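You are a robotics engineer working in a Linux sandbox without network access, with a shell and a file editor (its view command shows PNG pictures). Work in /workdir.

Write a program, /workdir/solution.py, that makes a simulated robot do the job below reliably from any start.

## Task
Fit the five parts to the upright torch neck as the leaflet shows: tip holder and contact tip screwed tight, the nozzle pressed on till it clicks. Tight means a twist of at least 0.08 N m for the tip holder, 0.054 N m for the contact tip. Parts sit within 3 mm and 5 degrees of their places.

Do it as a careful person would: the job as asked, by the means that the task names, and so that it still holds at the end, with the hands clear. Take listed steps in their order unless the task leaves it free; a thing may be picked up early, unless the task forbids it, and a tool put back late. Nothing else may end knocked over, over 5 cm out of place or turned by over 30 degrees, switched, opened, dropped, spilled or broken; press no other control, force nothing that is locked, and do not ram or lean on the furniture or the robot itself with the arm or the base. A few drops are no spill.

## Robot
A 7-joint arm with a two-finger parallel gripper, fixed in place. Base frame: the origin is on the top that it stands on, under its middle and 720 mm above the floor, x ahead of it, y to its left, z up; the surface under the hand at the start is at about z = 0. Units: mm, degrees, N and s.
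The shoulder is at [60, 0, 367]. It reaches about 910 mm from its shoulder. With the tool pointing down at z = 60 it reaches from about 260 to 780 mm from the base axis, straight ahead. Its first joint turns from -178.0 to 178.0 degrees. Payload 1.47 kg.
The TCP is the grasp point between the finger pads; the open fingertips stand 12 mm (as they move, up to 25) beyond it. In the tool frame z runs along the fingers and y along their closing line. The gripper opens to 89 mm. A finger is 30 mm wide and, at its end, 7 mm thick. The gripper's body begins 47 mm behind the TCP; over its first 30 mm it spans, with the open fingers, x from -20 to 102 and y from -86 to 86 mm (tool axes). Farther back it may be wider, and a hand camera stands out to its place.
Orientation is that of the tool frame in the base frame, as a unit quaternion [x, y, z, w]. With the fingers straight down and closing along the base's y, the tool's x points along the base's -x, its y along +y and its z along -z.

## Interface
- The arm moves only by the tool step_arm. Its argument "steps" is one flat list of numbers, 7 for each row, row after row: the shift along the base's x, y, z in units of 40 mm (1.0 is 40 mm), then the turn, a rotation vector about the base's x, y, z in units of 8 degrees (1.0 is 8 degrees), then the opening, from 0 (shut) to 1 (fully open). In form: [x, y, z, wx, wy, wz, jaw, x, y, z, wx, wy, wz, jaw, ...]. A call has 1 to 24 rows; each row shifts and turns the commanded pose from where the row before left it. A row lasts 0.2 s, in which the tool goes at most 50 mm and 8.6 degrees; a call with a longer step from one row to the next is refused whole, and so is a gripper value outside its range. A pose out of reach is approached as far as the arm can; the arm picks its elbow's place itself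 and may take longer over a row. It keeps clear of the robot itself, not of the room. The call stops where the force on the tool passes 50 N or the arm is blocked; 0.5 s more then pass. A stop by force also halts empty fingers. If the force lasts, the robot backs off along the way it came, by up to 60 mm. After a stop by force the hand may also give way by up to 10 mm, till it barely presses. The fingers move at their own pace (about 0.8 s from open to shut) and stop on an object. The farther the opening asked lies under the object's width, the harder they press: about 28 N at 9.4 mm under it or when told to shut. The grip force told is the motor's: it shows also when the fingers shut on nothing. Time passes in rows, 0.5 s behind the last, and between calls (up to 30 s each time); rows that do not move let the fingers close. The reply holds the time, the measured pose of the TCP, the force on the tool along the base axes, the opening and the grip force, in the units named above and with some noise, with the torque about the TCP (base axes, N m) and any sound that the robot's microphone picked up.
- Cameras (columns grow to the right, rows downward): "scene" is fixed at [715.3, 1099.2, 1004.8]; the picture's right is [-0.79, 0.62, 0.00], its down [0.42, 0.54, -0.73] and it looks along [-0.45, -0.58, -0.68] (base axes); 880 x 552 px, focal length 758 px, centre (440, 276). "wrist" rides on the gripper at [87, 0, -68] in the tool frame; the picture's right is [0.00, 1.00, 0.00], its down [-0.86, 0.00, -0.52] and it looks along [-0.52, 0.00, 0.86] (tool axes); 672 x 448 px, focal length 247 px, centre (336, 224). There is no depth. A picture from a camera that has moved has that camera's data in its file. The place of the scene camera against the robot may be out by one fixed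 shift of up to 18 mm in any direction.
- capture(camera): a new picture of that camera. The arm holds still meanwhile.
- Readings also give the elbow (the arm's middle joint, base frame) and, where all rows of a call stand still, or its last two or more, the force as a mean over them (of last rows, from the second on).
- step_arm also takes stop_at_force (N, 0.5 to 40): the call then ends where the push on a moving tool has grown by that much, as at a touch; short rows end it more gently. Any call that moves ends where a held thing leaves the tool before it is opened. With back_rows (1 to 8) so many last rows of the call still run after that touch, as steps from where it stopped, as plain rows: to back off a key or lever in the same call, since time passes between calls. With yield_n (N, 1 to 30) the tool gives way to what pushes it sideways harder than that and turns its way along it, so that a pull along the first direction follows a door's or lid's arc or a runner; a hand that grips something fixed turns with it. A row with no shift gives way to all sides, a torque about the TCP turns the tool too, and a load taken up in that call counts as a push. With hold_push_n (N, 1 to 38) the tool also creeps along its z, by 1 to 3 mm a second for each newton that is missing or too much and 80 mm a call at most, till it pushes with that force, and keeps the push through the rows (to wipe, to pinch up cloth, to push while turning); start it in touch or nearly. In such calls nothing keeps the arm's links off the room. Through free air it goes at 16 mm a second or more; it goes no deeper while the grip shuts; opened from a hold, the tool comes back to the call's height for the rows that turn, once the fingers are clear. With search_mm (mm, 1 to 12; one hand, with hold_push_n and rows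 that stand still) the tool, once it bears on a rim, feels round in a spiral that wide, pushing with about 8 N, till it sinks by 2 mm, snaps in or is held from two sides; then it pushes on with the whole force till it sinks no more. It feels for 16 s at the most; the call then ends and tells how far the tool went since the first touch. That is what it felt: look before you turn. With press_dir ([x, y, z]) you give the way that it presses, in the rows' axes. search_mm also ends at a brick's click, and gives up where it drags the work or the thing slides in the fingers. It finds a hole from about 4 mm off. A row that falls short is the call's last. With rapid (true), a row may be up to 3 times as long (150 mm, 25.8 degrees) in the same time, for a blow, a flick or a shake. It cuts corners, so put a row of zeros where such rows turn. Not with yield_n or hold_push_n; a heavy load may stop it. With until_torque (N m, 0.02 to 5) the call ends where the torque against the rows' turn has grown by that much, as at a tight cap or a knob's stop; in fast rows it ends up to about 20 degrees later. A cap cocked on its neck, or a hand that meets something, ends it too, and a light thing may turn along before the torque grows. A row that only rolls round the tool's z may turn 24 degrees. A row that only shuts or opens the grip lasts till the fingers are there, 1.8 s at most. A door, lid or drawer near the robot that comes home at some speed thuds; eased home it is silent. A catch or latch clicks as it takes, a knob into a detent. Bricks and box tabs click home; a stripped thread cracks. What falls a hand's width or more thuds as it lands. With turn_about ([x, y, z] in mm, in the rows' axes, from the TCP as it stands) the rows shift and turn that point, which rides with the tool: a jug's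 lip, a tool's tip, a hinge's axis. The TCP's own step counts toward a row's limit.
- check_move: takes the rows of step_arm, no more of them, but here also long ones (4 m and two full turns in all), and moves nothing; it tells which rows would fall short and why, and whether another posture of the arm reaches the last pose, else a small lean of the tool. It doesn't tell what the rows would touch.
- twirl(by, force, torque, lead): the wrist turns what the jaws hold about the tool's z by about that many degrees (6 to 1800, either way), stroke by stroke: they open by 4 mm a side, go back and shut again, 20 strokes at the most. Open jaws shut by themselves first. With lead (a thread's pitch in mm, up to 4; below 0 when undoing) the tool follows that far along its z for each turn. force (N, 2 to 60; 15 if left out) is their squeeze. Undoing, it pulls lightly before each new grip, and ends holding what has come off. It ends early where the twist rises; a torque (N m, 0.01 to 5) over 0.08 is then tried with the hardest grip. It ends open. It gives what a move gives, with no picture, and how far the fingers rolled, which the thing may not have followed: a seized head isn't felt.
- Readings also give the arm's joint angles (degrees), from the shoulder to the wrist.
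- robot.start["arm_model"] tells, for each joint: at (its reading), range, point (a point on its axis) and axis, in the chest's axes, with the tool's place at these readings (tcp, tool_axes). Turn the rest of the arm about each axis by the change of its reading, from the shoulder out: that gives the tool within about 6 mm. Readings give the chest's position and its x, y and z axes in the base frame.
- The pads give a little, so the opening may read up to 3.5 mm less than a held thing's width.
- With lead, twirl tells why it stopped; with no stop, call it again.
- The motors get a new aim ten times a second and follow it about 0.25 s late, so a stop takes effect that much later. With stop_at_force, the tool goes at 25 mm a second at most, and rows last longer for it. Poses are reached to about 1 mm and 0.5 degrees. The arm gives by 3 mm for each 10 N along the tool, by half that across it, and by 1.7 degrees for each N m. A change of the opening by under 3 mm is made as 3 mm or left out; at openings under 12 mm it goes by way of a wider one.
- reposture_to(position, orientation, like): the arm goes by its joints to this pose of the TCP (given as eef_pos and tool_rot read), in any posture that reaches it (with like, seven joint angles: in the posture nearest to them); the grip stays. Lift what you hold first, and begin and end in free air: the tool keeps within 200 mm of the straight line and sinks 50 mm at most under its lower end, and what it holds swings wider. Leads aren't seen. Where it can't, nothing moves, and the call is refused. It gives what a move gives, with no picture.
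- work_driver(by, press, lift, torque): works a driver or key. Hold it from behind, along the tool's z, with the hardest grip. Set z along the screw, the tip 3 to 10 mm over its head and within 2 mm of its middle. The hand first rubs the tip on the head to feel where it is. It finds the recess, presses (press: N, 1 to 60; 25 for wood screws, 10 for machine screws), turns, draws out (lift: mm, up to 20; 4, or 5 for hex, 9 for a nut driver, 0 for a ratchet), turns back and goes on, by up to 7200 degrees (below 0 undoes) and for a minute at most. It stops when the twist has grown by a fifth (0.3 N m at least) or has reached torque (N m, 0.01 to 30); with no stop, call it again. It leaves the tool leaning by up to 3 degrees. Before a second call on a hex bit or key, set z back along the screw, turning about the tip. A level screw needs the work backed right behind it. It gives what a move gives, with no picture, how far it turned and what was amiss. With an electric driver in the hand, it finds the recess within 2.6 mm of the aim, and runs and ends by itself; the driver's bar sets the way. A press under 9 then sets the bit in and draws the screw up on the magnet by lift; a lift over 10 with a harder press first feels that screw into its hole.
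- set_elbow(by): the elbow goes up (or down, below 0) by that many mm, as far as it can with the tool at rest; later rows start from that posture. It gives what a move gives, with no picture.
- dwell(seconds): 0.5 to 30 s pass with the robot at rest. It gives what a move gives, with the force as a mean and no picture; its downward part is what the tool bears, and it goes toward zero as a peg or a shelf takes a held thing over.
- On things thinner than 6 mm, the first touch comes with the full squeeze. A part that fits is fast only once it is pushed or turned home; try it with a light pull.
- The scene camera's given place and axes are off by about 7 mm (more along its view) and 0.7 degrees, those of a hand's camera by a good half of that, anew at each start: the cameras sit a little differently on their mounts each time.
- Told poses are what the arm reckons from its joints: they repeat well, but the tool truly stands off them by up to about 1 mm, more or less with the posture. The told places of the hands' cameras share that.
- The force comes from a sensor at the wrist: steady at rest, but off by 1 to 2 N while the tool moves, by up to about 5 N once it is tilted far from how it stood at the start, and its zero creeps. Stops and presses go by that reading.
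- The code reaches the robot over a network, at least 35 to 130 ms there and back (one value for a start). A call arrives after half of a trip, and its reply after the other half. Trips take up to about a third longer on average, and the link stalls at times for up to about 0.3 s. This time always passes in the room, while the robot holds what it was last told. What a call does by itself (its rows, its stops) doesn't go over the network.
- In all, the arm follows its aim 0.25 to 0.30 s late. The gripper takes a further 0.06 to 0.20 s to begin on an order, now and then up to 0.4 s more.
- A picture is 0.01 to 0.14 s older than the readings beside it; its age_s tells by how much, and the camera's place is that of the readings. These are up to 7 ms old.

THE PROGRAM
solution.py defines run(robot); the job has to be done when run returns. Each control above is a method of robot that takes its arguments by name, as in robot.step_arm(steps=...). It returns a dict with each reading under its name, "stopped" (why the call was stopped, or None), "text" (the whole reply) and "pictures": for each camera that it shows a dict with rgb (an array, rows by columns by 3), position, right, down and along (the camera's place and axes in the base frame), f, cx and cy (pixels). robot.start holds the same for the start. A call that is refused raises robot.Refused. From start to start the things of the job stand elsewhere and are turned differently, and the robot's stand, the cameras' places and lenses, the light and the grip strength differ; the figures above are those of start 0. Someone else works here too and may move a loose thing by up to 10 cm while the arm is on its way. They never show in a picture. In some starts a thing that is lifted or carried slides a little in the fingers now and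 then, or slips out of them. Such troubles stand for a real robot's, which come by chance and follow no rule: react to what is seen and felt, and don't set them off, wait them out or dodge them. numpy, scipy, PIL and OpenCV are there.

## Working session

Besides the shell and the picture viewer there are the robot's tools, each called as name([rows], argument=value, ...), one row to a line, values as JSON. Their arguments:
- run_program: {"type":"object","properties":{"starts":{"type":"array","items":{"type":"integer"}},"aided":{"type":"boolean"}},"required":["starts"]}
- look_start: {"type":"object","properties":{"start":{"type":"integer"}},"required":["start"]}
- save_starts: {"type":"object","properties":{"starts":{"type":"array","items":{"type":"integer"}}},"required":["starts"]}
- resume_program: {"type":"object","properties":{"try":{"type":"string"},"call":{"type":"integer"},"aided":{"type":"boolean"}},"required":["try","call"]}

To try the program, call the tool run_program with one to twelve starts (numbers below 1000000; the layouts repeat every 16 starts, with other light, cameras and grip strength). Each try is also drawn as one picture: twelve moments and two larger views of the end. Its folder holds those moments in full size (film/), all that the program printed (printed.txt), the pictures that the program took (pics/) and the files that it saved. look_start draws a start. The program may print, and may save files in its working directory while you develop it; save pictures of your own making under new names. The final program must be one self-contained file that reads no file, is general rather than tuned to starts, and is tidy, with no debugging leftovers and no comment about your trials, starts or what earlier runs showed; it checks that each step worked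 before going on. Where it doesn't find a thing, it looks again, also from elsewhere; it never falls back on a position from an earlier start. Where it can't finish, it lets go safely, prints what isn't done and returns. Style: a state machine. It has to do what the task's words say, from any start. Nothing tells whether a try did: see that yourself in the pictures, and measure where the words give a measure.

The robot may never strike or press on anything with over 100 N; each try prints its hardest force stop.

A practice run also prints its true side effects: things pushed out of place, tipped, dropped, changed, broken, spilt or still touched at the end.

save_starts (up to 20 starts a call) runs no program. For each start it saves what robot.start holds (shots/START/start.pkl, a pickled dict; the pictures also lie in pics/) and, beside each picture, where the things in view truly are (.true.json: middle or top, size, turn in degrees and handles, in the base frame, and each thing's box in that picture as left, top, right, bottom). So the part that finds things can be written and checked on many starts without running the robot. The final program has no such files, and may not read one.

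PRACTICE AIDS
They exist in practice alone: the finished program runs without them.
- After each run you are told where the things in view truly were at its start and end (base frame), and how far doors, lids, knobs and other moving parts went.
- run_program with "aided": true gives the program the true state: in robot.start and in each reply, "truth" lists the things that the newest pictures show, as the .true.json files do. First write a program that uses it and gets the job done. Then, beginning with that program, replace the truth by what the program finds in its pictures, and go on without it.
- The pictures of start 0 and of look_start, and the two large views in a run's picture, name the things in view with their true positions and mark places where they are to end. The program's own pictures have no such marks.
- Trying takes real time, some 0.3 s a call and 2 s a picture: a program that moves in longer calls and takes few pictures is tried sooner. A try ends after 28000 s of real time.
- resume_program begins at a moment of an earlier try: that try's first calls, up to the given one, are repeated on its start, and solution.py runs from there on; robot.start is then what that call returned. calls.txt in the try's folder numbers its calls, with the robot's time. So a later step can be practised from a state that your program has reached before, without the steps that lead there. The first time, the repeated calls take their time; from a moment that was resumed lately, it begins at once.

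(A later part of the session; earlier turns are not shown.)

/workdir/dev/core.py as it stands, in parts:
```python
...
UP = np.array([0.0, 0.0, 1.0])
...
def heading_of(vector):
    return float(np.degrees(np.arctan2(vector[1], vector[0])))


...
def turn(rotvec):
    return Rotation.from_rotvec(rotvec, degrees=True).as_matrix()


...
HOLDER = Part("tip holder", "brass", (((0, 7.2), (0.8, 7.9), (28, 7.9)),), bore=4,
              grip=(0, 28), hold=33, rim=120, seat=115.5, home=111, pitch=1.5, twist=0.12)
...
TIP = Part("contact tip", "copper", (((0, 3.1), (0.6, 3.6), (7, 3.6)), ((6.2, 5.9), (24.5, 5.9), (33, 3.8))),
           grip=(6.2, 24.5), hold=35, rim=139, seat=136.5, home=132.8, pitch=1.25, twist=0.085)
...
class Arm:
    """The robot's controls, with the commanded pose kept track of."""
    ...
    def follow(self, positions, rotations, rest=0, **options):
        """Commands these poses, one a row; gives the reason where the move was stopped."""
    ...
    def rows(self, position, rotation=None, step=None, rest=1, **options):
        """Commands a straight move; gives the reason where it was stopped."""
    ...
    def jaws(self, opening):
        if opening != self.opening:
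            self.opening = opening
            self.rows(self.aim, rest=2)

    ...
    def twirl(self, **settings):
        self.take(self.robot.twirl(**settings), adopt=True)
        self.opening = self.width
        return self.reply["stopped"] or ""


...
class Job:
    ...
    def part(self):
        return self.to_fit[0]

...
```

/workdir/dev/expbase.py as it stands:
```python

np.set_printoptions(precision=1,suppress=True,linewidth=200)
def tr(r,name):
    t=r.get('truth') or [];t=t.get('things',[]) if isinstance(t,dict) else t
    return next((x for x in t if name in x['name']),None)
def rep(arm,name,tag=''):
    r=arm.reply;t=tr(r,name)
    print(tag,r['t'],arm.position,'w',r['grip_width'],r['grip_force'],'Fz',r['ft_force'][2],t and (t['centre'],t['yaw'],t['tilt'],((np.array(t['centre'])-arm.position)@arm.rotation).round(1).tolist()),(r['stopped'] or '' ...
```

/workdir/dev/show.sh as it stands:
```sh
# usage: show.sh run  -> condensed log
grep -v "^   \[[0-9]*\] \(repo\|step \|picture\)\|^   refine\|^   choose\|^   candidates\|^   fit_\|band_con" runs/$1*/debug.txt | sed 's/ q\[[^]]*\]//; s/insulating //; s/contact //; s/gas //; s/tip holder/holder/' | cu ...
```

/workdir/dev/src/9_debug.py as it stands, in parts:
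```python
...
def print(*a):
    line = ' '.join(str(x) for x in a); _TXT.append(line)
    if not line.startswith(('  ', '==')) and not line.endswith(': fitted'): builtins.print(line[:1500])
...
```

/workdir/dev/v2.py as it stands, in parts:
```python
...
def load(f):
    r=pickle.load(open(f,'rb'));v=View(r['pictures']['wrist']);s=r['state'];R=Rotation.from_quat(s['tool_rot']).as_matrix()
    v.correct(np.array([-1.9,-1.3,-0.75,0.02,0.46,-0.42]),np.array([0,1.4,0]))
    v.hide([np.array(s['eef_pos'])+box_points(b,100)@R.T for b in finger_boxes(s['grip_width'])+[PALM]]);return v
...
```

run_program(starts=[9,10,11,12,13,14,15,0], aided=true)

```text
start 9: the program ran to its end; ended at 863 s after 425 calls; force stops 0; side effects: none; picture: runs/022_start9/film.png
truly, at the start (base frame, mm): insulating ring middle [375.0, 226.0, 6.0], turned -82.0 degrees; gas diffuser middle [204.0, 331.0, 10.0], turned 113.0 degrees; tip holder middle [314.0, 332.0, 8.0], turned -76.0 degrees; contact tip middle [433.0, 587.0, 6.0], turned -93.0 degrees; gas nozzle middle [332.0, 472.0, 14.0], turned -57.0 degrees
truly, at the end (base frame, mm): insulating ring middle [252.0, 415.0, 91.0], turned -53.0 degrees; contact tip middle [252.0, 415.0, 149.0], turned -53.0 degrees; gas nozzle middle [252.0, 415.0, 133.0], turned -56.0 degrees; leaflet middle [44.0, 372.0, 133.0], turned 111.0 degrees
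All five parts are fitted.

start 10: the program ran to its end; ended at 791 s after 401 calls; force stops 0; side effects: none; picture: runs/022_start10/film.png
truly, at the start (base frame, mm): insulating ring middle [320.0, 103.0, 6.0], turned 60.0 degrees; gas diffuser middle [323.0, 268.0, 10.0], turned 30.0 degrees; tip holder middle [443.0, 288.0, 8.0], turned -149.0 degrees; contact tip middle [539.0, 108.0, 6.0], turned 56.0 degrees; gas nozzle middle [733.0, 169.0, 14.0], turned -19.0 degrees
truly, at the end (base frame, mm): insulating ring middle [485.0, 202.0, 91.0], turned 33.0 degrees; contact tip middle [485.0, 202.0, 149.0], turned 147.0 degrees; gas nozzle middle [485.0, 202.0, 133.0], turned 160.0 degrees; leaflet middle [518.0, -106.0, 133.0], turned -176.0 degrees
All five parts are fitted.

start 11: the program ran to its end; ended at 857 s after 415 calls; force stops 0; side effects: none; picture: runs/022_start11/film.png
truly, at the start (base frame, mm): insulating ring middle [222.0, 392.0, 6.0], turned -142.0 degrees; gas diffuser middle [431.0, 263.0, 10.0], turned -161.0 degrees; tip holder middle [469.0, 423.0, 8.0], turned -47.0 degrees; contact tip middle [396.0, 216.0, 6.0], turned -167.0 degrees; gas nozzle middle [415.0, 335.0, 14.0], turned -136.0 degrees; leaflet middle [448.0, 51.0, 133.0], turned -143.0 degrees
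truly, at the end (base frame, mm): insulating ring middle [342.0, 344.0, 91.0], turned -159.0 degrees; contact tip middle [341.0, 344.0, 149.0], turned 178.0 degrees; gas nozzle middle [341.0, 344.0, 133.0], turned 159.0 degrees; leaflet middle [448.0, 51.0, 133.0], turned -143.0 degrees
All five parts are fitted.

start 12: the program ran to its end; ended at 771 s after 388 calls; force stops 1, the hardest at 50 N; side effects: none; picture: runs/022_start12/film.png
truly, at the start (base frame, mm): insulating ring middle [481.0, -312.0, 6.0], turned -145.0 degrees; gas diffuser middle [702.0, -216.0, 10.0], turned -109.0 degrees; tip holder middle [377.0, 61.0, 8.0], turned 91.0 degrees; contact tip middle [379.0, -141.0, 6.0], turned 160.0 degrees; gas nozzle middle [382.0, -255.0, 14.0], turned 129.0 degrees; leaflet middle [219.0, -391.0, 133.0], turned 130.0 degrees
truly, at the end (base frame, mm): insulating ring middle [486.0, -201.0, 91.0], turned -133.0 degrees; contact tip middle [486.0, -200.0, 149.0], turned -146.0 degrees; gas nozzle middle [486.0, -200.0, 133.0], turned 98.0 degrees; leaflet middle [219.0, -391.0, 133.0], turned 130.0 degrees
All five parts are fitted.

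start 13: the program ran to its end; ended at 754 s after 398 calls; force stops 0; side effects: none; picture: runs/022_start13/film.png
truly, at the start (base frame, mm): insulating ring middle [520.0, -296.0, 6.0], turned -125.0 degrees; gas diffuser middle [592.0, -340.0, 10.0], turned -79.0 degrees; tip holder middle [339.0, -348.0, 8.0], turned 30.0 degrees; contact tip middle [383.0, -129.0, 6.0], turned 109.0 degrees; gas nozzle middle [658.0, -232.0, 14.0], turned 12.0 degrees
truly, at the end (base frame, mm): insulating ring middle [485.0, -198.0, 91.0], turned -117.0 degrees; contact tip middle [485.0, -198.0, 149.0], turned 100.0 degrees; gas nozzle middle [485.0, -198.0, 133.0], turned 95.0 degrees; leaflet middle [564.0, -519.0, 133.0], turned -178.0 degrees
tip holder: not found
All five parts are fitted.

start 14: the program ran to its end; ended at 1047 s after 555 calls; force stops 0; side effects: none; picture: runs/022_start14/film.png
truly, at the start (base frame, mm): insulating ring middle [442.0, 135.0, 6.0], turned -155.0 degrees; gas diffuser middle [267.0, 91.0, 10.0], turned -57.0 degrees; tip holder middle [509.0, 407.0, 8.0], turned -26.0 degrees; contact tip middle [623.0, 98.0, 6.0], turned -17.0 degrees; gas nozzle middle [429.0, 322.0, 14.0], turned 26.0 degrees; leaflet middle [244.0, 495.0, 133.0], turned 45.0 degrees
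truly, at the end (base frame, mm): insulating ring middle [436.0, 222.0, 91.0], turned -69.0 degrees; contact tip middle [436.0, 221.0, 149.0], turned -82.0 degrees; gas nozzle middle [436.0, 221.0, 133.0], turned 141.0 degrees; leaflet middle [244.0, 495.0, 133.0], turned 45.0 degrees
tip holder: it slipped out of the fingers
tip holder: not found
tip holder: it slipped out of the fingers
gas nozzle: it slipped out of the fingers
All five parts are fitted.

start 15: the program ran to its end; ended at 788 s after 407 calls; force stops 0; side effects: none; picture: runs/022_start15/film.png
truly, at the start (base frame, mm): insulating ring middle [487.0, 132.0, 6.0], turned -110.0 degrees; gas diffuser middle [589.0, 217.0, 10.0], turned 89.0 degrees; tip holder middle [352.0, 401.0, 8.0], turned 35.0 degrees; contact tip middle [422.0, 163.0, 6.0], turned 112.0 degrees; gas nozzle middle [537.0, 217.0, 14.0], turned -86.0 degrees
truly, at the end (base frame, mm): insulating ring middle [435.0, 252.0, 91.0], turned -93.0 degrees; contact tip middle [435.0, 252.0, 149.0], turned -171.0 degrees; gas nozzle middle [435.0, 252.0, 133.0], turned 154.0 degrees; leaflet middle [386.0, -58.0, 133.0], turned -164.0 degrees
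All five parts are fitted.

start 0: the program ran to its end; ended at 889 s after 445 calls; force stops 1, the hardest at 50 N; side effects: none; picture: runs/022_start0/film.png
truly, at the start (base frame, mm): insulating ring middle [119.0, 285.0, 6.0], turned 78.0 degrees; gas diffuser middle [245.0, 523.0, 10.0], turned -129.0 degrees; tip holder middle [49.0, 442.0, 8.0], turned 113.0 degrees; contact tip middle [25.0, 532.0, 6.0], turned 116.0 degrees; gas nozzle middle [72.0, 557.0, 14.0], turned -28.0 degrees
truly, at the end (base frame, mm): insulating ring middle [152.0, 416.0, 91.0], turned 56.0 degrees; contact tip middle [152.0, 415.0, 149.0], turned -28.0 degrees; gas nozzle middle [152.0, 415.0, 133.0], turned -63.0 degrees; leaflet middle [-219.0, 374.0, 133.0], turned 80.0 degrees
insulating ring: the fingers shut to 0.0 mm, which is not its width
All five parts are fitted.
```

```bash
cd /workdir/dev; cat > summ.py <<'E'
import pickle,glob,sys,re,numpy as np
for d in sorted(glob.glob('/workdir/runs/'+sys.argv[1])):
    L=pickle.load(open(d+'/log.pkl','rb'));out=[];last=None
    for k,(n,a,r) in enumerate(L):
        if not isinstance(r,dict) or n in('capture','start'):continue
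        if n=='twirl' and a['by']>200: out.append(f"tw{r.get('fingers rolled')}@{r['eef_pos'][2]}"+('' if 'torque asked' in (r['stopped'] or '') else '!'+str(r['stopped'])[:50]))
        if 'search_mm' in a: out.append(f"S{r['eef_pos'][2]:.0f}")
        if 'heard' in r['text']:
            h=[l for l in r['text'].split('\n') if 'heard' in l][0][7:]
            out.append(h+(f"({last['ft_force'][2]}N z{r['eef_pos'][2]})" if 'snap' in h else ''))
        last=r
    print(d.split('/')[-1],' '.join(out))
E
python summ.py '02[02]*'; python - <<'E'
import pickle
L=pickle.load(open('/workdir/runs/022_start9/log.pkl','rb'))
for n,a,r in L:
    if n=='twirl' and a['by']>200: print(r['text'].split('\n')[-4:])
E
cd ..; sh dev/show.sh 022_start0 160 | head -22; sh dev/show.sh 022_start13 160 | grep -B14 -A6 "not found"
```

```text
020_start1 thud tw913.0@142.1 tw927.0@166.3 snap(14.9N z193.3)
020_start6 tw898.0@145.2 tw935.0@167.8 S168 S160 S147 snap(28.0N z192.3)
022_start0 tw912.0@145.0 tw926.0@167.8 snap(22.3N z193.2)
022_start10 tw889.0@145.7 tw913.0@167.2 snap(25.5N z193.2)
022_start11 S111 tw913.0@143.5 tw913.0@167.1 snap(20.0N z193.2)
022_start12 tw903.0@143.7 tw898.0@168.4 snap(31.1N z193.7)
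022_start13 tw899.0@144.6 tw889.0@167.2 snap(19.9N z194.0)
022_start14 tw912.0@143.7 tw913.0@167.8 snap(22.3N z193.1)
022_start15 tw900.0@143.0 tw913.0@168.2 snap(22.8N z193.1)
022_start9 tw910.0@144.2!None tw10.0@143.8 S139 tw910.0@167.9!None tw10.0@167.8 S155 S145 snap(15.2N z193.8)
['chest position: [-0.0, -0.0, 366.8]', 'chest axes: [[1.0, 0.0, 0.0], [0.0, 1.0, 0.0], [0.0, 0.0, 1.0]]', 'fingers rolled: 910.0', 'strokes: 6']
['chest axes: [[1.0, 0.0, 0.0], [0.0, 1.0, 0.0], [0.0, 0.0, 1.0]]', 'fingers rolled: 10.0', 'strokes: 2', 'stopped: the twist at the wrist rose to the torque asked for']
['chest position: [-0.0, -0.0, 366.8]', 'chest axes: [[1.0, 0.0, 0.0], [0.0, 1.0, 0.0], [0.0, 0.0, 1.0]]', 'fingers rolled: 910.0', 'strokes: 6']
['chest axes: [[1.0, 0.0, 0.0], [0.0, 1.0, 0.0], [0.0, 0.0, 1.0]]', 'fingers rolled: 10.0', 'strokes: 2', 'stopped: the twist at the wrist rose to the torque asked for']
== find_torch ring held None truth ([119.0, 285.0, 6.0], 0)
== measure_room ring held None truth ([119.0, 285.0, 6.0], 0)
   calibrate [-1.88 -1.46 -0.64 -0.01  0.48 -0.48] 4.0s
== search ring held None truth ([119.0, 285.0, 6.0], 0)
== inspect ring held None truth ([119.0, 285.0, 6.0], 0)
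   identify (1.00 P([118.98 285.03   6.  ] az0.0 el90.0) 1.00) 0.1s
   identify (1.00 P([119.12 285.18   6.  ] az0.0 el90.0) 1.00) 0.1s
== take ring held None truth ([119.0, 285.0, 6.0], 0)
   [55] stepG t77.2 [118.7,284.0,33.8] F[0.2,0.2,-0.1] w45.8    
   [56] stepG t79.6 [119.2,284.1,26.7] F[0.0,0.4,-0.3] w45.8    
ring: the fingers shut to 0.0 mm, which is not its width
== recover ring held None truth ([38.0, 322.0, 6.0], 0)
== search ring held None truth ([38.0, 322.0, 6.0], 0)
== inspect ring held None truth ([38.0, 322.0, 6.0], 0)
   identify (0.93 P([ 38.17 321.52   6.  ] az0.0 el90.0) 1.00) 0.1s
   identify (1.00 P([ 38.14 321.51   6.  ] az0.0 el90.0) 1.00) 0.1s
== take ring held None truth ([38.0, 322.0, 6.0], 0)
   [87] stepG t125.1 [38.5,321.3,33.6] F[0.0,0.2,-0.3] w46.5    
   [88] stepG t127.6 [38.0,321.4,25.9] F[0.5,0.0,-0.1] w46.5    
== carry_to_torch ring held P([-0.4  0.  20.8] az-180.0 el-89.8) truth ([38.0, 322.0, 50.0], 0)
== slip_on ring held P([-0.4  0.  20.8] az-180.0 el-89.8) truth ([152.0, 415.0, 140.0], 0)
   measure_slide P([151.64 414.83 139.23] az-118.8 el89.7) 0.0s
== carry_to_torch ring held P([ 0.25  0.   20.3 ] az180.0 el-89.9) truth ([520.0, -296.0, 51.0], 0)
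== slip_on ring held P([ 0.25  0.   20.3 ] az180.0 el-89.9) truth ([485.0, -198.0, 139.0], 0)
   measure_slide P([ 485.9  -198.66  139.  ] az144.2 el89.7) 0.0s
   [67] stepG t90.5 [485.6,-198.6,139.6] F[0.0,-0.1,-0.4] w28.1    
   [68] stepG t95.9 [485.9,-198.8,120.0] F[0.0,0.1,-0.3] w28.1    
   [69] stepG t99.2 [485.3,-198.3,111.6] F[0.1,0.0,-0.1] w28.1   TOUCH 
   [70] stepG t100.5 [485.3,-198.3,111.6] F[0.0,0.1,0.0] w28.1   TOUCH 
== release ring held P([ 0.25 -0.   20.4 ] az180.0 el-89.9) truth ([485.0, -198.0, 91.0], 0)
== next_part ring held None truth ([485.0, -198.0, 91.0], 0)
ring: fitted
== search holder held None truth ([339.0, -348.0, 8.0], 90)
== inspect holder held None truth ([339.0, -348.0, 8.0], 90)
   identify (0.00 P([ 339.49 -348.05   14.  ] az0.0 el-90.0) 0.09) 0.1s
== inspect holder held None truth ([396.0, -268.0, 8.0], 90)
holder: not found
== search holder held None truth ([396.0, -268.0, 8.0], 90)
== inspect holder held None truth ([396.0, -268.0, 8.0], 90)
   identify (0.92 P([ 397.12 -268.83    7.9 ] az-136.6 el0.0) 3.55) 0.1s
   identify (0.92 P([ 396.97 -268.88    7.9 ] az-136.6 el0.0) 5.26) 0.2s
== take holder held None truth ([396.0, -268.0, 8.0], 90)
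   [114] stepG t152.7 [390.5,-275.3,36.4] F[0.3,0.4,-0.4] w34.0    
```

View /workdir/runs/022_start14/film.png

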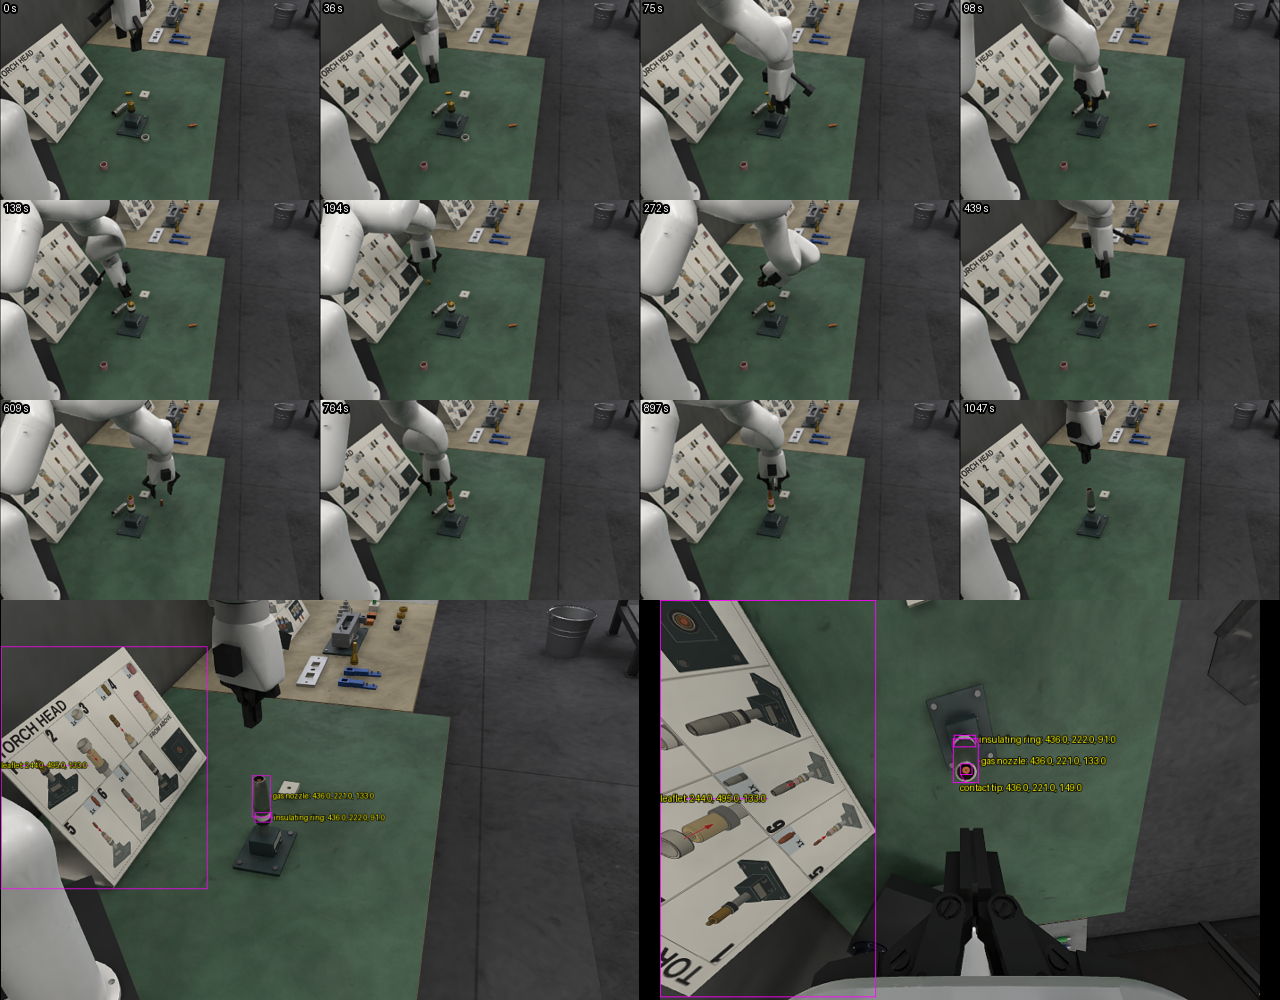

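```bash
cd /workdir; grep -h "twir" runs/022_start9/debug.txt runs/022_start12/debug.txt | cut -c1-150; cd dev; cat core.py expbase.py > ../solution.py; cat >> ../solution.py <<'E'
def run(robot):
    arm=Arm(robot);name='holder' if arm.position[2]<155 else 'contact'
    arm.opening=arm.width;arm.rows(arm.aim,rest=4);print('open',arm.reply['moment'])
    arm.jaws(0.0);R=arm.aim_rotation
    for a in [0,0.5,1,1.5,2,2.5,3,3.5,4,4.5,5,6,7,8,9,10,12,14]:
        arm.rows(arm.aim,turn(-a*UP)@R,rest=3);r=arm.reply;t=tr(r,name)
        print(a,round(heading_of(arm.rotation[:,0])-heading_of(R[:,0]),1),r['moment'][2],r['grip_force'],t['yaw'],[l for l in r['text'].split('\n') if 'heard' in l],end=' | ')
        if abs(r['moment'][2])>0.17:break
E
```

```text
   [167] twir t260.8 [252.4,415.2,148.0] F[-0.5,0.1,0.5] w24.8 q[70,15,-5,131,2,34,148]  {'by': 150, 'force': 20, 'torque': 0.12, 'lead': 1.5}  ['fing
   [169] twir t320.7 [252.0,414.8,144.2] F[-0.3,0.1,0.5] w24.8 q[64,16,1,130,-1,34,161]  {'by': 1440, 'force': 20, 'torque': 0.12, 'lead': 1.5}  ['fin
   [170] twir t340.6 [251.9,414.7,143.8] F[-0.3,0.0,0.5] w24.8 q[38,18,26,131,-14,35,6]  {'by': 1440, 'force': 20, 'torque': 0.12, 'lead': 1.5}  ['fin
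   [325] twir t604.4 [251.9,415.5,170.3] F[-0.2,0.2,0.2] w18.9 q[66,12,-1,131,0,37,150]  {'by': 150, 'force': 20, 'torque': 0.085, 'lead': 1.25}  ['fi
   [327] twir t664.7 [252.3,414.5,167.9] F[-0.2,0.2,0.1] w18.9 q[58,13,7,130,-2,38,162]  {'by': 1440, 'force': 20, 'torque': 0.085, 'lead': 1.25}  ['f
   [328] twir t685.2 [251.8,414.2,167.8] F[0.1,0.1,0.6] w18.4 q[38,14,26,130,-10,38,14]  {'by': 1440, 'force': 20, 'torque': 0.085, 'lead': 1.25}  ['f
   [146] twir t229.3 [485.9,-200.7,147.7] F[-0.6,0.0,0.0] w25.2 q[5,20,-30,128,17,36,138]  {'by': 150, 'force': 20, 'torque': 0.12, 'lead': 1.5}  ['fi
   [148] twir t297.2 [485.2,-200.5,143.7] F[-0.6,0.3,0.1] w24.9 q[11,22,-36,128,21,36,108]  {'by': 1440, 'force': 20, 'torque': 0.12, 'lead': 1.5}  ['
   [277] twir t508.7 [486.1,-200.0,169.9] F[-0.7,-0.4,0.6] w18.5 q[2,16,-27,128,12,39,142]  {'by': 150, 'force': 20, 'torque': 0.085, 'lead': 1.25}  [
   [279] twir t577.0 [485.9,-200.3,168.4] F[-0.7,-0.2,0.3] w18.8 q[16,19,-41,127,20,40,111]  {'by': 1440, 'force': 20, 'torque': 0.085, 'lead': 1.25} 
```

resume_program(try="022_start12", call=148, aided=true)

```text
start 12: the program ran to its end; ended at 326 s after 20 calls; force stops 0; side effects: th holder is still touched; picture: runs/023_start12/film.png
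truly, at the start (base frame, mm): insulating ring middle [481.0, -312.0, 6.0], turned -145.0 degrees; gas diffuser middle [702.0, -216.0, 10.0], turned -109.0 degrees; tip holder middle [377.0, 61.0, 8.0], turned 91.0 degrees; contact tip middle [379.0, -141.0, 6.0], turned 160.0 degrees; gas nozzle middle [382.0, -255.0, 14.0], turned 129.0 degrees; leaflet middle [219.0, -391.0, 133.0], turned 130.0 degrees
truly, at the end (base frame, mm): insulating ring middle [486.0, -201.0, 91.0], turned -133.0 degrees; gas diffuser middle [702.0, -216.0, 10.0], turned -109.0 degrees; tip holder middle [486.0, -200.0, 125.0], turned -144.0 degrees; contact tip middle [379.0, -141.0, 6.0], turned 160.0 degrees; gas nozzle middle [382.0, -255.0, 14.0], turned 129.0 degrees; leaflet middle [219.0, -391.0, 133.0], turned 130.0 degrees
open [-0.03, -0.09, -0.02]
0 0.0 -0.02 27.9 -133.0 [] | 0.5 -0.5 0.04 27.7 -134.0 [] | 1 -0.9 0.04 28.1 -134.0 [] | 1.5 -1.3 0.01 27.8 -134.0 [] | 2 -2.0 0.05 27.3 -135.0 [] | 2.5 -2.5 0.01 28.1 -135.0 [] | 3 -2.8 0.02 28.0 -135.0 [] | 3.5 -3.3 0.05 28.1 -135.0 [] | 4 -4.0 0.07 27.8 -136.0 [] | 4.5 -4.3 0.06 27.9 -136.0 [] | 5 -5.0 0.07 27.8 -137.0 [] | 6 -5.9 0.06 27.2 -137.0 [] | 7 -6.7 0.05 27.2 -138.0 [] | 8 -8.0 0.1 27.7 -139.0 [] | 9 -9.0 0.08 28.0 -140.0 [] | 10 -9.6 0.09 27.8 -141.0 [] | 12 -11.9 0.12 28.1 -143.0 [] | 14 -13.7 0.11 27.9 -144.0 [] |
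```

resume_program(try="022_start12", call=279, aided=true)

```text
start 12: the program ran to its end; ended at 599 s after 20 calls; force stops 0; side effects: th tip is still touched; picture: runs/024_start12/film.png
truly, at the start (base frame, mm): insulating ring middle [481.0, -312.0, 6.0], turned -145.0 degrees; gas diffuser middle [702.0, -216.0, 10.0], turned -109.0 degrees; tip holder middle [377.0, 61.0, 8.0], turned 91.0 degrees; contact tip middle [379.0, -141.0, 6.0], turned 160.0 degrees; gas nozzle middle [382.0, -255.0, 14.0], turned 129.0 degrees; leaflet middle [219.0, -391.0, 133.0], turned 130.0 degrees
truly, at the end (base frame, mm): insulating ring middle [486.0, -201.0, 91.0], turned -133.0 degrees; gas diffuser middle [486.0, -200.0, 121.0], turned -114.0 degrees; tip holder middle [486.0, -200.0, 125.0], turned -133.0 degrees; contact tip middle [486.0, -200.0, 149.0], turned -174.0 degrees; gas nozzle middle [382.0, -255.0, 14.0], turned 129.0 degrees; leaflet middle [219.0, -391.0, 133.0], turned 130.0 degrees
open [0.03, -0.14, -0.02]
0 0.0 -0.03 28.0 -160.0 [] | 0.5 -0.5 -0.01 28.1 -161.0 [] | 1 -1.0 -0.02 27.3 -161.0 [] | 1.5 -1.4 -0.01 27.6 -162.0 [] | 2 -1.9 -0.02 27.7 -162.0 [] | 2.5 -2.4 -0.01 28.2 -163.0 [] | 3 -2.9 -0.04 28.0 -163.0 [] | 3.5 -3.4 -0.01 28.1 -164.0 [] | 4 -3.9 -0.02 28.1 -164.0 [] | 4.5 -4.4 -0.01 28.0 -165.0 [] | 5 -4.9 -0.02 28.1 -165.0 [] | 6 -5.9 -0.01 28.1 -166.0 [] | 7 -6.8 -0.02 27.8 -167.0 [] | 8 -7.8 -0.01 27.9 -168.0 [] | 9 -8.8 -0.01 27.3 -169.0 [] | 10 -9.8 -0.02 28.0 -170.0 [] | 12 -11.8 -0.02 27.6 -172.0 [] | 14 -14.0 -0.01 28.2 -174.0 [] |
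```

```bash
cd /workdir/dev; cat core.py expbase.py > ../solution.py; cat >> ../solution.py <<'E'
def run(robot):
    arm=Arm(robot);name='holder' if arm.position[2]<155 else 'contact'
    print(arm.reply['text'].split('\n')[-3:],arm.joints)
    arm.opening=arm.width;arm.rows(arm.aim,rest=4)
    def m(n=4):
        v=[]
        for _ in range(n): arm.rows(arm.aim,rest=0);v.append(arm.reply['moment'][2])
        return np.mean(v)
    base=m(10);print('open',base,tr(arm.reply,name)['yaw'])
    arm.jaws(0.0);R=arm.aim_rotation
    def go(a):
        arm.rows(arm.aim,turn(-a*UP)@R,rest=1);v=m()-base;r=arm.reply;t=tr(r,name)
        print(f"{a}:{v:.3f}:{t['yaw']:.0f}",[l for l in r['text'].split('\n') if 'heard' in l] or '',end=' ');return v
    for a in range(0,120,3):
        if go(a)>(0.12 if name=='holder' else 0.09):break
    arm.jaws(20 if name=='contact' else 25);print('\nreleased',m(10),tr(arm.reply,name)['yaw']);arm.jaws(0.0)
    for b in range(a,a-30,-2):go(b)
E
```

```text
(no output)
```

resume_program(try="022_start12", call=279, aided=true)

```text
start 12: the program ran to its end; ended at 822 s after 299 calls; force stops 0; side effects: th tip is still touched; picture: runs/025_start12/film.png
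truly, at the start (base frame, mm): insulating ring middle [481.0, -312.0, 6.0], turned -145.0 degrees; gas diffuser middle [702.0, -216.0, 10.0], turned -109.0 degrees; tip holder middle [377.0, 61.0, 8.0], turned 91.0 degrees; contact tip middle [379.0, -141.0, 6.0], turned 160.0 degrees; gas nozzle middle [382.0, -255.0, 14.0], turned 129.0 degrees; leaflet middle [219.0, -391.0, 133.0], turned 130.0 degrees
truly, at the end (base frame, mm): insulating ring middle [486.0, -201.0, 91.0], turned -133.0 degrees; gas diffuser middle [486.0, -200.0, 121.0], turned -114.0 degrees; tip holder middle [486.0, -200.0, 125.0], turned -133.0 degrees; contact tip middle [486.0, -200.0, 149.0], turned -157.0 degrees; gas nozzle middle [382.0, -255.0, 14.0], turned 129.0 degrees; leaflet middle [219.0, -391.0, 133.0], turned 130.0 degrees
['chest axes: [[1.0, 0.0, 0.0], [0.0, 1.0, 0.0], [0.0, 0.0, 1.0]]', 'fingers rolled: 950.0', 'strokes: 6'] [ 32.3  27.  -59.1 126.5  34.8  43.9 175.1]
open -0.019999999999999997 -161.0
0:-0.010:-160  3:0.010:-163  6:-0.000:-166  9:0.010:-169  12:0.005:-173  15:0.002:-176  18:0.007:-178  21:-0.003:179  24:-0.000:175  27:-0.005:176  30:-0.000:176  33:0.005:176  36:-0.000:176  39:0.005:176  42:0.005:176  45:0.010:175  48:0.007:175  51:0.005:175  54:0.005:175  57:0.007:175  60:0.002:175  63:0.010:175  66:0.005:175  69:0.007:175  72:0.005:175  75:0.005:175  78:0.002:175  81:0.007:175  84:0.002:175  87:-0.000:175  90:0.007:175  93:0.007:175  96:0.002:175  99:0.002:175  102:0.005:175  105:0.007:175  108:0.007:175  111:0.002:175  114:0.002:175  117:-0.000:175  
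released -0.019999999999999997 175.0
117:-0.010:175  115:-0.013:177  113:-0.010:179  111:-0.013:-179  109:-0.010:-177  107:-0.008:-175  105:-0.003:-173  103:-0.015:-171  101:-0.010:-169  99:-0.013:-167  97:-0.018:-165  95:-0.013:-163  93:-0.013:-161  91:-0.018:-159  89:-0.013:-157
```

resume_program(try="022_start12", call=148, aided=true)

```text
start 12: the program ran to its end; ended at 414 s after 134 calls; force stops 0; side effects: th holder is still touched; picture: runs/026_start12/film.png
truly, at the start (base frame, mm): insulating ring middle [481.0, -312.0, 6.0], turned -145.0 degrees; gas diffuser middle [702.0, -216.0, 10.0], turned -109.0 degrees; tip holder middle [377.0, 61.0, 8.0], turned 91.0 degrees; contact tip middle [379.0, -141.0, 6.0], turned 160.0 degrees; gas nozzle middle [382.0, -255.0, 14.0], turned 129.0 degrees; leaflet middle [219.0, -391.0, 133.0], turned 130.0 degrees
truly, at the end (base frame, mm): insulating ring middle [486.0, -201.0, 91.0], turned -133.0 degrees; gas diffuser middle [702.0, -216.0, 10.0], turned -109.0 degrees; tip holder middle [486.0, -200.0, 125.0], turned -125.0 degrees; contact tip middle [379.0, -141.0, 6.0], turned 160.0 degrees; gas nozzle middle [382.0, -255.0, 14.0], turned 129.0 degrees; leaflet middle [219.0, -391.0, 133.0], turned 130.0 degrees
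['fingers rolled: 903.0', 'strokes: 7', 'stopped: the twist at the wrist rose to the torque asked for'] [ 10.6  21.7 -35.7 127.6  21.2  36.5 107.8]
open -0.018 -133.0
0:-0.005:-133  3:0.028:-136  6:0.028:-139  9:0.015:-142  12:0.038:-144  15:0.086:-146  18:0.128:-146  
released -0.016999999999999998 -146.0
18:0.033:-146  16:-0.070:-146  14:-0.032:-145  12:-0.059:-144  10:-0.097:-142  8:-0.092:-140  6:-0.027:-139  4:-0.032:-137  2:-0.010:-136  0:-0.025:-134  -2:-0.027:-132  -4:-0.017:-130  -6:-0.022:-129  -8:-0.022:-127  -10:-0.030:-125
```

```bash
cd /workdir/dev; cat core.py expbase.py > ../solution.py; cat >> ../solution.py <<'E'
def run(robot):
    arm=Arm(robot);name='holder' if arm.position[2]<155 else 'contact';part=HOLDER if name=='holder' else TIP
    print(arm.reply['text'].split('\n')[-3:],tr(arm.reply,name)['yaw'])
    if not arm.reply['stopped']:
        arm.twirl(by=1440,force=20,torque=part.twist,lead=part.pitch);print(arm.reply['text'].split('\n')[-3:],tr(arm.reply,name)['yaw'],arm.joints[6])
    arm.opening=arm.width
    if arm.joints[6]>110: arm.rows(arm.aim,turn(60*UP)@arm.aim_rotation)
    for T in (0.03,0.04,0.05,0.06,0.07,0.08,0.09,0.10,0.11,0.12,0.13,0.14,0.16):
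        if T>part.twist+0.045:break
        arm.jaws(0.0);R=arm.aim_rotation;h=heading_of(arm.rotation[:,0]);y0=tr(arm.reply,name)['yaw']
        s=arm.follow(np.array([arm.aim]*20),turn(np.outer(-0.5*np.arange(1,21),UP))@R,until_torque=T);r=arm.reply
        print(T,'turned',round(h-heading_of(arm.rotation[:,0]),1),'yaw',y0,tr(r,name)['yaw'],r['moment'][2],(s or '')[:60],[l for l in r['text'].split('\n') if 'heard' in l] or '')
        arm.jaws(2*part.radius+8)
E
```

```text
(no output)
```

resume_program(try="022_start12", call=148, aided=true)

```text
start 12: the program ran to its end; ended at 355 s after 39 calls; force stops 0; side effects: none; picture: runs/027_start12/film.png
truly, at the start (base frame, mm): insulating ring middle [481.0, -312.0, 6.0], turned -145.0 degrees; gas diffuser middle [702.0, -216.0, 10.0], turned -109.0 degrees; tip holder middle [377.0, 61.0, 8.0], turned 91.0 degrees; contact tip middle [379.0, -141.0, 6.0], turned 160.0 degrees; gas nozzle middle [382.0, -255.0, 14.0], turned 129.0 degrees; leaflet middle [219.0, -391.0, 133.0], turned 130.0 degrees
truly, at the end (base frame, mm): insulating ring middle [486.0, -201.0, 91.0], turned -133.0 degrees; gas diffuser middle [702.0, -216.0, 10.0], turned -109.0 degrees; tip holder middle [486.0, -200.0, 125.0], turned -146.0 degrees; contact tip middle [379.0, -141.0, 6.0], turned 160.0 degrees; gas nozzle middle [382.0, -255.0, 14.0], turned 129.0 degrees; leaflet middle [219.0, -391.0, 133.0], turned 130.0 degrees
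['fingers rolled: 903.0', 'strokes: 7', 'stopped: the twist at the wrist rose to the torque asked for'] -133.0
0.03 turned 0.4 yaw -133.0 -134.0 -0.11 stopped in row 3: the torque grew by the amount asked; the c 
0.04 turned 0.4 yaw -134.0 -134.0 -0.09 stopped in row 3: the torque grew by the amount asked; the c 
0.05 turned 0.3 yaw -134.0 -134.0 -0.02 stopped in row 3: the torque grew by the amount asked; the c 
0.06 turned 0.4 yaw -134.0 -135.0 -0.1 stopped in row 3: the torque grew by the amount asked; the c 
0.07 turned 0.3 yaw -135.0 -135.0 -0.11 stopped in row 3: the torque grew by the amount asked; the c 
0.08 turned 0.5 yaw -135.0 -136.0 -0.1 stopped in row 3: the torque grew by the amount asked; the c 
0.09 turned 0.3 yaw -136.0 -136.0 -0.02 stopped in row 3: the torque grew by the amount asked; the c 
0.1 turned 0.7 yaw -136.0 -137.0 -0.11 stopped in row 3: the torque grew by the amount asked; the c 
0.11 turned 0.5 yaw -137.0 -137.0 -0.13 stopped in row 3: the torque grew by the amount asked; the c 
0.12 turned 0.6 yaw -137.0 -138.0 -0.1 stopped in row 4: the torque grew by the amount asked; the c 
0.13 turned 0.6 yaw -138.0 -138.0 -0.14 stopped in row 3: the torque grew by the amount asked; the c 
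0.14 turned 1.2 yaw -138.0 -139.0 -0.05 stopped in row 4: the torque grew by the amount asked; the c 
0.16 turned 7.5 yaw -139.0 -146.0 -0.07 stopped in row 18: the torque grew by the amount asked; the
```

resume_program(try="022_start12", call=279, aided=true)

```text
start 12: the program ran to its end; ended at 644 s after 34 calls; force stops 0; side effects: none; picture: runs/028_start12/film.png
truly, at the start (base frame, mm): insulating ring middle [481.0, -312.0, 6.0], turned -145.0 degrees; gas diffuser middle [702.0, -216.0, 10.0], turned -109.0 degrees; tip holder middle [377.0, 61.0, 8.0], turned 91.0 degrees; contact tip middle [379.0, -141.0, 6.0], turned 160.0 degrees; gas nozzle middle [382.0, -255.0, 14.0], turned 129.0 degrees; leaflet middle [219.0, -391.0, 133.0], turned 130.0 degrees
truly, at the end (base frame, mm): insulating ring middle [486.0, -201.0, 91.0], turned -133.0 degrees; gas diffuser middle [486.0, -200.0, 121.0], turned -114.0 degrees; tip holder middle [486.0, -200.0, 125.0], turned -139.0 degrees; contact tip middle [486.0, -200.0, 149.0], turned 62.0 degrees; gas nozzle middle [382.0, -255.0, 14.0], turned 129.0 degrees; leaflet middle [219.0, -391.0, 133.0], turned 130.0 degrees
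['chest axes: [[1.0, 0.0, 0.0], [0.0, 1.0, 0.0], [0.0, 0.0, 1.0]]', 'fingers rolled: 950.0', 'strokes: 6'] -161.0
['fingers rolled: 107.0', 'strokes: 3', 'stopped: the twist at the wrist rose to the torque asked for'] 70.0 80.8
0.03 turned 0.4 yaw 70.0 70.0 -0.01 stopped in row 2: the torque grew by the amount asked; the c 
0.04 turned 0.5 yaw 70.0 70.0 -0.07 stopped in row 3: the torque grew by the amount asked; the c 
0.05 turned 0.3 yaw 69.0 69.0 -0.07 stopped in row 3: the torque grew by the amount asked; the c 
0.06 turned 0.4 yaw 69.0 68.0 -0.08 stopped in row 3: the torque grew by the amount asked; the c 
0.07 turned 0.4 yaw 68.0 68.0 -0.01 stopped in row 3: the torque grew by the amount asked; the c 
0.08 turned 0.7 yaw 68.0 67.0 -0.12 stopped in row 3: the torque grew by the amount asked; the c 
0.09 turned 0.6 yaw 67.0 67.0 -0.08 stopped in row 4: the torque grew by the amount asked; the c 
0.1 turned 4.5 yaw 67.0 63.0 -0.05 stopped in row 11: the torque grew by the amount asked; the  
0.11 turned 0.9 yaw 62.0 62.0 0.01 stopped in row 4: the torque grew by the amount asked; the c 
0.12 turned 1.6 yaw 62.0 62.0 -0.02 stopped in row 5: the torque grew by the amount asked; the c 
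0.13 turned 1.0 yaw 63.0 62.0 -0.03 stopped in row 4: the torque grew by the amount asked; the c
```

```bash
cd /workdir/dev; cat core.py expbase.py > ../solution.py; cat >> ../solution.py <<'E'
def run(robot):
    arm=Arm(robot);name='holder' if arm.position[2]<155 else 'contact';part=HOLDER if name=='holder' else TIP
    if not arm.reply['stopped']:
        arm.twirl(by=1440,force=20,torque=part.twist,lead=part.pitch)
    print(arm.reply['text'].split('\n')[-3:],tr(arm.reply,name)['yaw'],arm.joints[6])
    arm.opening=arm.width
    if arm.joints[6]>110: arm.rows(arm.aim,turn(60*UP)@arm.aim_rotation)
    v=[]
    for _ in range(10): arm.rows(arm.aim,rest=0);v.append(arm.reply['moment'][2])
    base=np.mean(v);print('base',base,np.std(v))
    arm.jaws(0.0);R=arm.aim_rotation
    def go(a):
        arm.rows(arm.aim,turn(-a*UP)@R,rest=0);r=arm.reply;v=r['moment'][2]-base;t=tr(r,name)
        print(f"{t['yaw']:.0f}:{v*100:.0f}",end=' ');return v
    for a in range(-4,-81,-4):go(a)
    print()
    for a in range(-76,30,4):
        if go(a)>0.2:break
E
```

```text
(no output)
```

resume_program(try="022_start12", call=148, aided=true)

```text
start 12: the program ran to its end; ended at 343 s after 55 calls; force stops 0; side effects: th holder is still touched; picture: runs/029_start12/film.png
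truly, at the start (base frame, mm): insulating ring middle [481.0, -312.0, 6.0], turned -145.0 degrees; gas diffuser middle [702.0, -216.0, 10.0], turned -109.0 degrees; tip holder middle [377.0, 61.0, 8.0], turned 91.0 degrees; contact tip middle [379.0, -141.0, 6.0], turned 160.0 degrees; gas nozzle middle [382.0, -255.0, 14.0], turned 129.0 degrees; leaflet middle [219.0, -391.0, 133.0], turned 130.0 degrees
truly, at the end (base frame, mm): insulating ring middle [486.0, -201.0, 91.0], turned -133.0 degrees; gas diffuser middle [702.0, -216.0, 10.0], turned -109.0 degrees; tip holder middle [486.0, -200.0, 125.0], turned -146.0 degrees; contact tip middle [379.0, -141.0, 6.0], turned 160.0 degrees; gas nozzle middle [382.0, -255.0, 14.0], turned 129.0 degrees; leaflet middle [219.0, -391.0, 133.0], turned 130.0 degrees
['fingers rolled: 903.0', 'strokes: 7', 'stopped: the twist at the wrist rose to the torque asked for'] -133.0 107.8
base -0.016 0.004898979485566357
-130:-8 -126:-7 -122:-5 -118:-1 -114:-0 -110:-1 -106:-0 -102:-1 -98:-1 -94:-0 -90:-1 -86:-1 -82:-1 -78:-1 -74:-0 -70:-1 -66:-1 -62:-0 -58:-1 -54:-2 
-58:1 -62:1 -66:1 -70:1 -74:1 -77:3 -81:1 -85:2 -89:2 -93:1 -97:1 -101:-0 -105:-0 -109:2 -113:1 -117:2 -121:2 -124:5 -128:5 -132:9 -136:10 -140:15 -144:11 -146:22
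```

resume_program(try="022_start12", call=279, aided=true)

```text
start 12: the program ran to its end; ended at 642 s after 59 calls; force stops 0; side effects: th tip is still touched; picture: runs/030_start12/film.png
truly, at the start (base frame, mm): insulating ring middle [481.0, -312.0, 6.0], turned -145.0 degrees; gas diffuser middle [702.0, -216.0, 10.0], turned -109.0 degrees; tip holder middle [377.0, 61.0, 8.0], turned 91.0 degrees; contact tip middle [379.0, -141.0, 6.0], turned 160.0 degrees; gas nozzle middle [382.0, -255.0, 14.0], turned 129.0 degrees; leaflet middle [219.0, -391.0, 133.0], turned 130.0 degrees
truly, at the end (base frame, mm): insulating ring middle [486.0, -201.0, 91.0], turned -133.0 degrees; gas diffuser middle [486.0, -200.0, 121.0], turned -114.0 degrees; tip holder middle [486.0, -200.0, 125.0], turned -139.0 degrees; contact tip middle [486.0, -200.0, 149.0], turned 62.0 degrees; gas nozzle middle [382.0, -255.0, 14.0], turned 129.0 degrees; leaflet middle [219.0, -391.0, 133.0], turned 130.0 degrees
['fingers rolled: 107.0', 'strokes: 3', 'stopped: the twist at the wrist rose to the torque asked for'] 70.0 80.8
base -0.018000000000000002 0.004
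74:-7 78:-6 82:-5 86:-4 90:-2 94:-1 98:-1 102:-1 106:-1 110:-1 114:-1 118:-0 122:-1 126:-1 130:-1 134:-1 138:-1 142:-1 146:-2 150:-1 
146:1 142:1 138:1 134:1 130:1 126:1 122:1 118:1 114:2 110:1 106:1 102:1 98:2 94:2 90:1 86:4 82:5 78:5 74:7 70:7 66:8 62:9 62:12 62:9 62:10 62:11 62:13
```

```bash
cd /workdir/dev; python - <<'E'
import pickle,glob,numpy as np
for d in sorted(glob.glob('/workdir/runs/017*')+glob.glob('/workdir/runs/02[02]*')):
    L=pickle.load(open(d+'/log.pkl','rb'))
    g=[r['grip_force'] for n,a,r in L if isinstance(r,dict) and 'grip_force' in r and n=='step_arm' and a['steps'][6]==0 and r['grip_width']>5]
    m=[r['moment'][2] for n,a,r in L if isinstance(r,dict) and n=='step_arm' and abs(r['tool_rot'][3])+abs(r['tool_rot'][2])<0.02]
    print(d[14:],np.median(g),'Mz',np.round(np.percentile(m,[5,50,95]),3),end=' | ')
E
```

```text
017_start1 nan Mz [-0.02 -0.01  0.  ] | 017_start2 27.9 Mz [-0.01  0.    0.01] | 017_start3 28.0 Mz [-0.02 -0.01  0.  ] | 017_start4 27.85 Mz [-0.02 -0.01  0.  ] | 017_start5 27.8 Mz [-0.01  0.    0.01] | 017_start6 27.8 Mz [0.   0.02 0.03] | 017_start7 27.9 Mz [-0.01  0.    0.01] | 017_start8 27.9 Mz [0.   0.01 0.02] | 020_start1 27.95 Mz [-0.02 -0.01  0.  ] | 020_start6 28.0 Mz [0.   0.02 0.03] | 022_start0 27.9 Mz [0.   0.01 0.02] | 022_start10 27.9 Mz [-0.02 -0.01  0.  ] | 022_start11 28.0 Mz [0.   0.01 0.02] | 022_start12 27.9 Mz [-0.03 -0.01  0.  ] | 022_start13 27.9 Mz [-0.01  0.    0.01] | 022_start14 27.9 Mz [-0.02 -0.01  0.01] | 022_start15 27.9 Mz [-0.01 -0.01  0.01] | 022_start9 27.9 Mz [-0.02 -0.01  0.  ] | 
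numpy/_core/fromnumeric.py:3860: RuntimeWarning: Mean of empty slice.
  return _methods._mean(a, axis=axis, dtype=dtype,
numpy/_core/_methods.py:144: RuntimeWarning: invalid value encountered in scalar divide
  ret = ret.dtype.type(ret / rcount)
```

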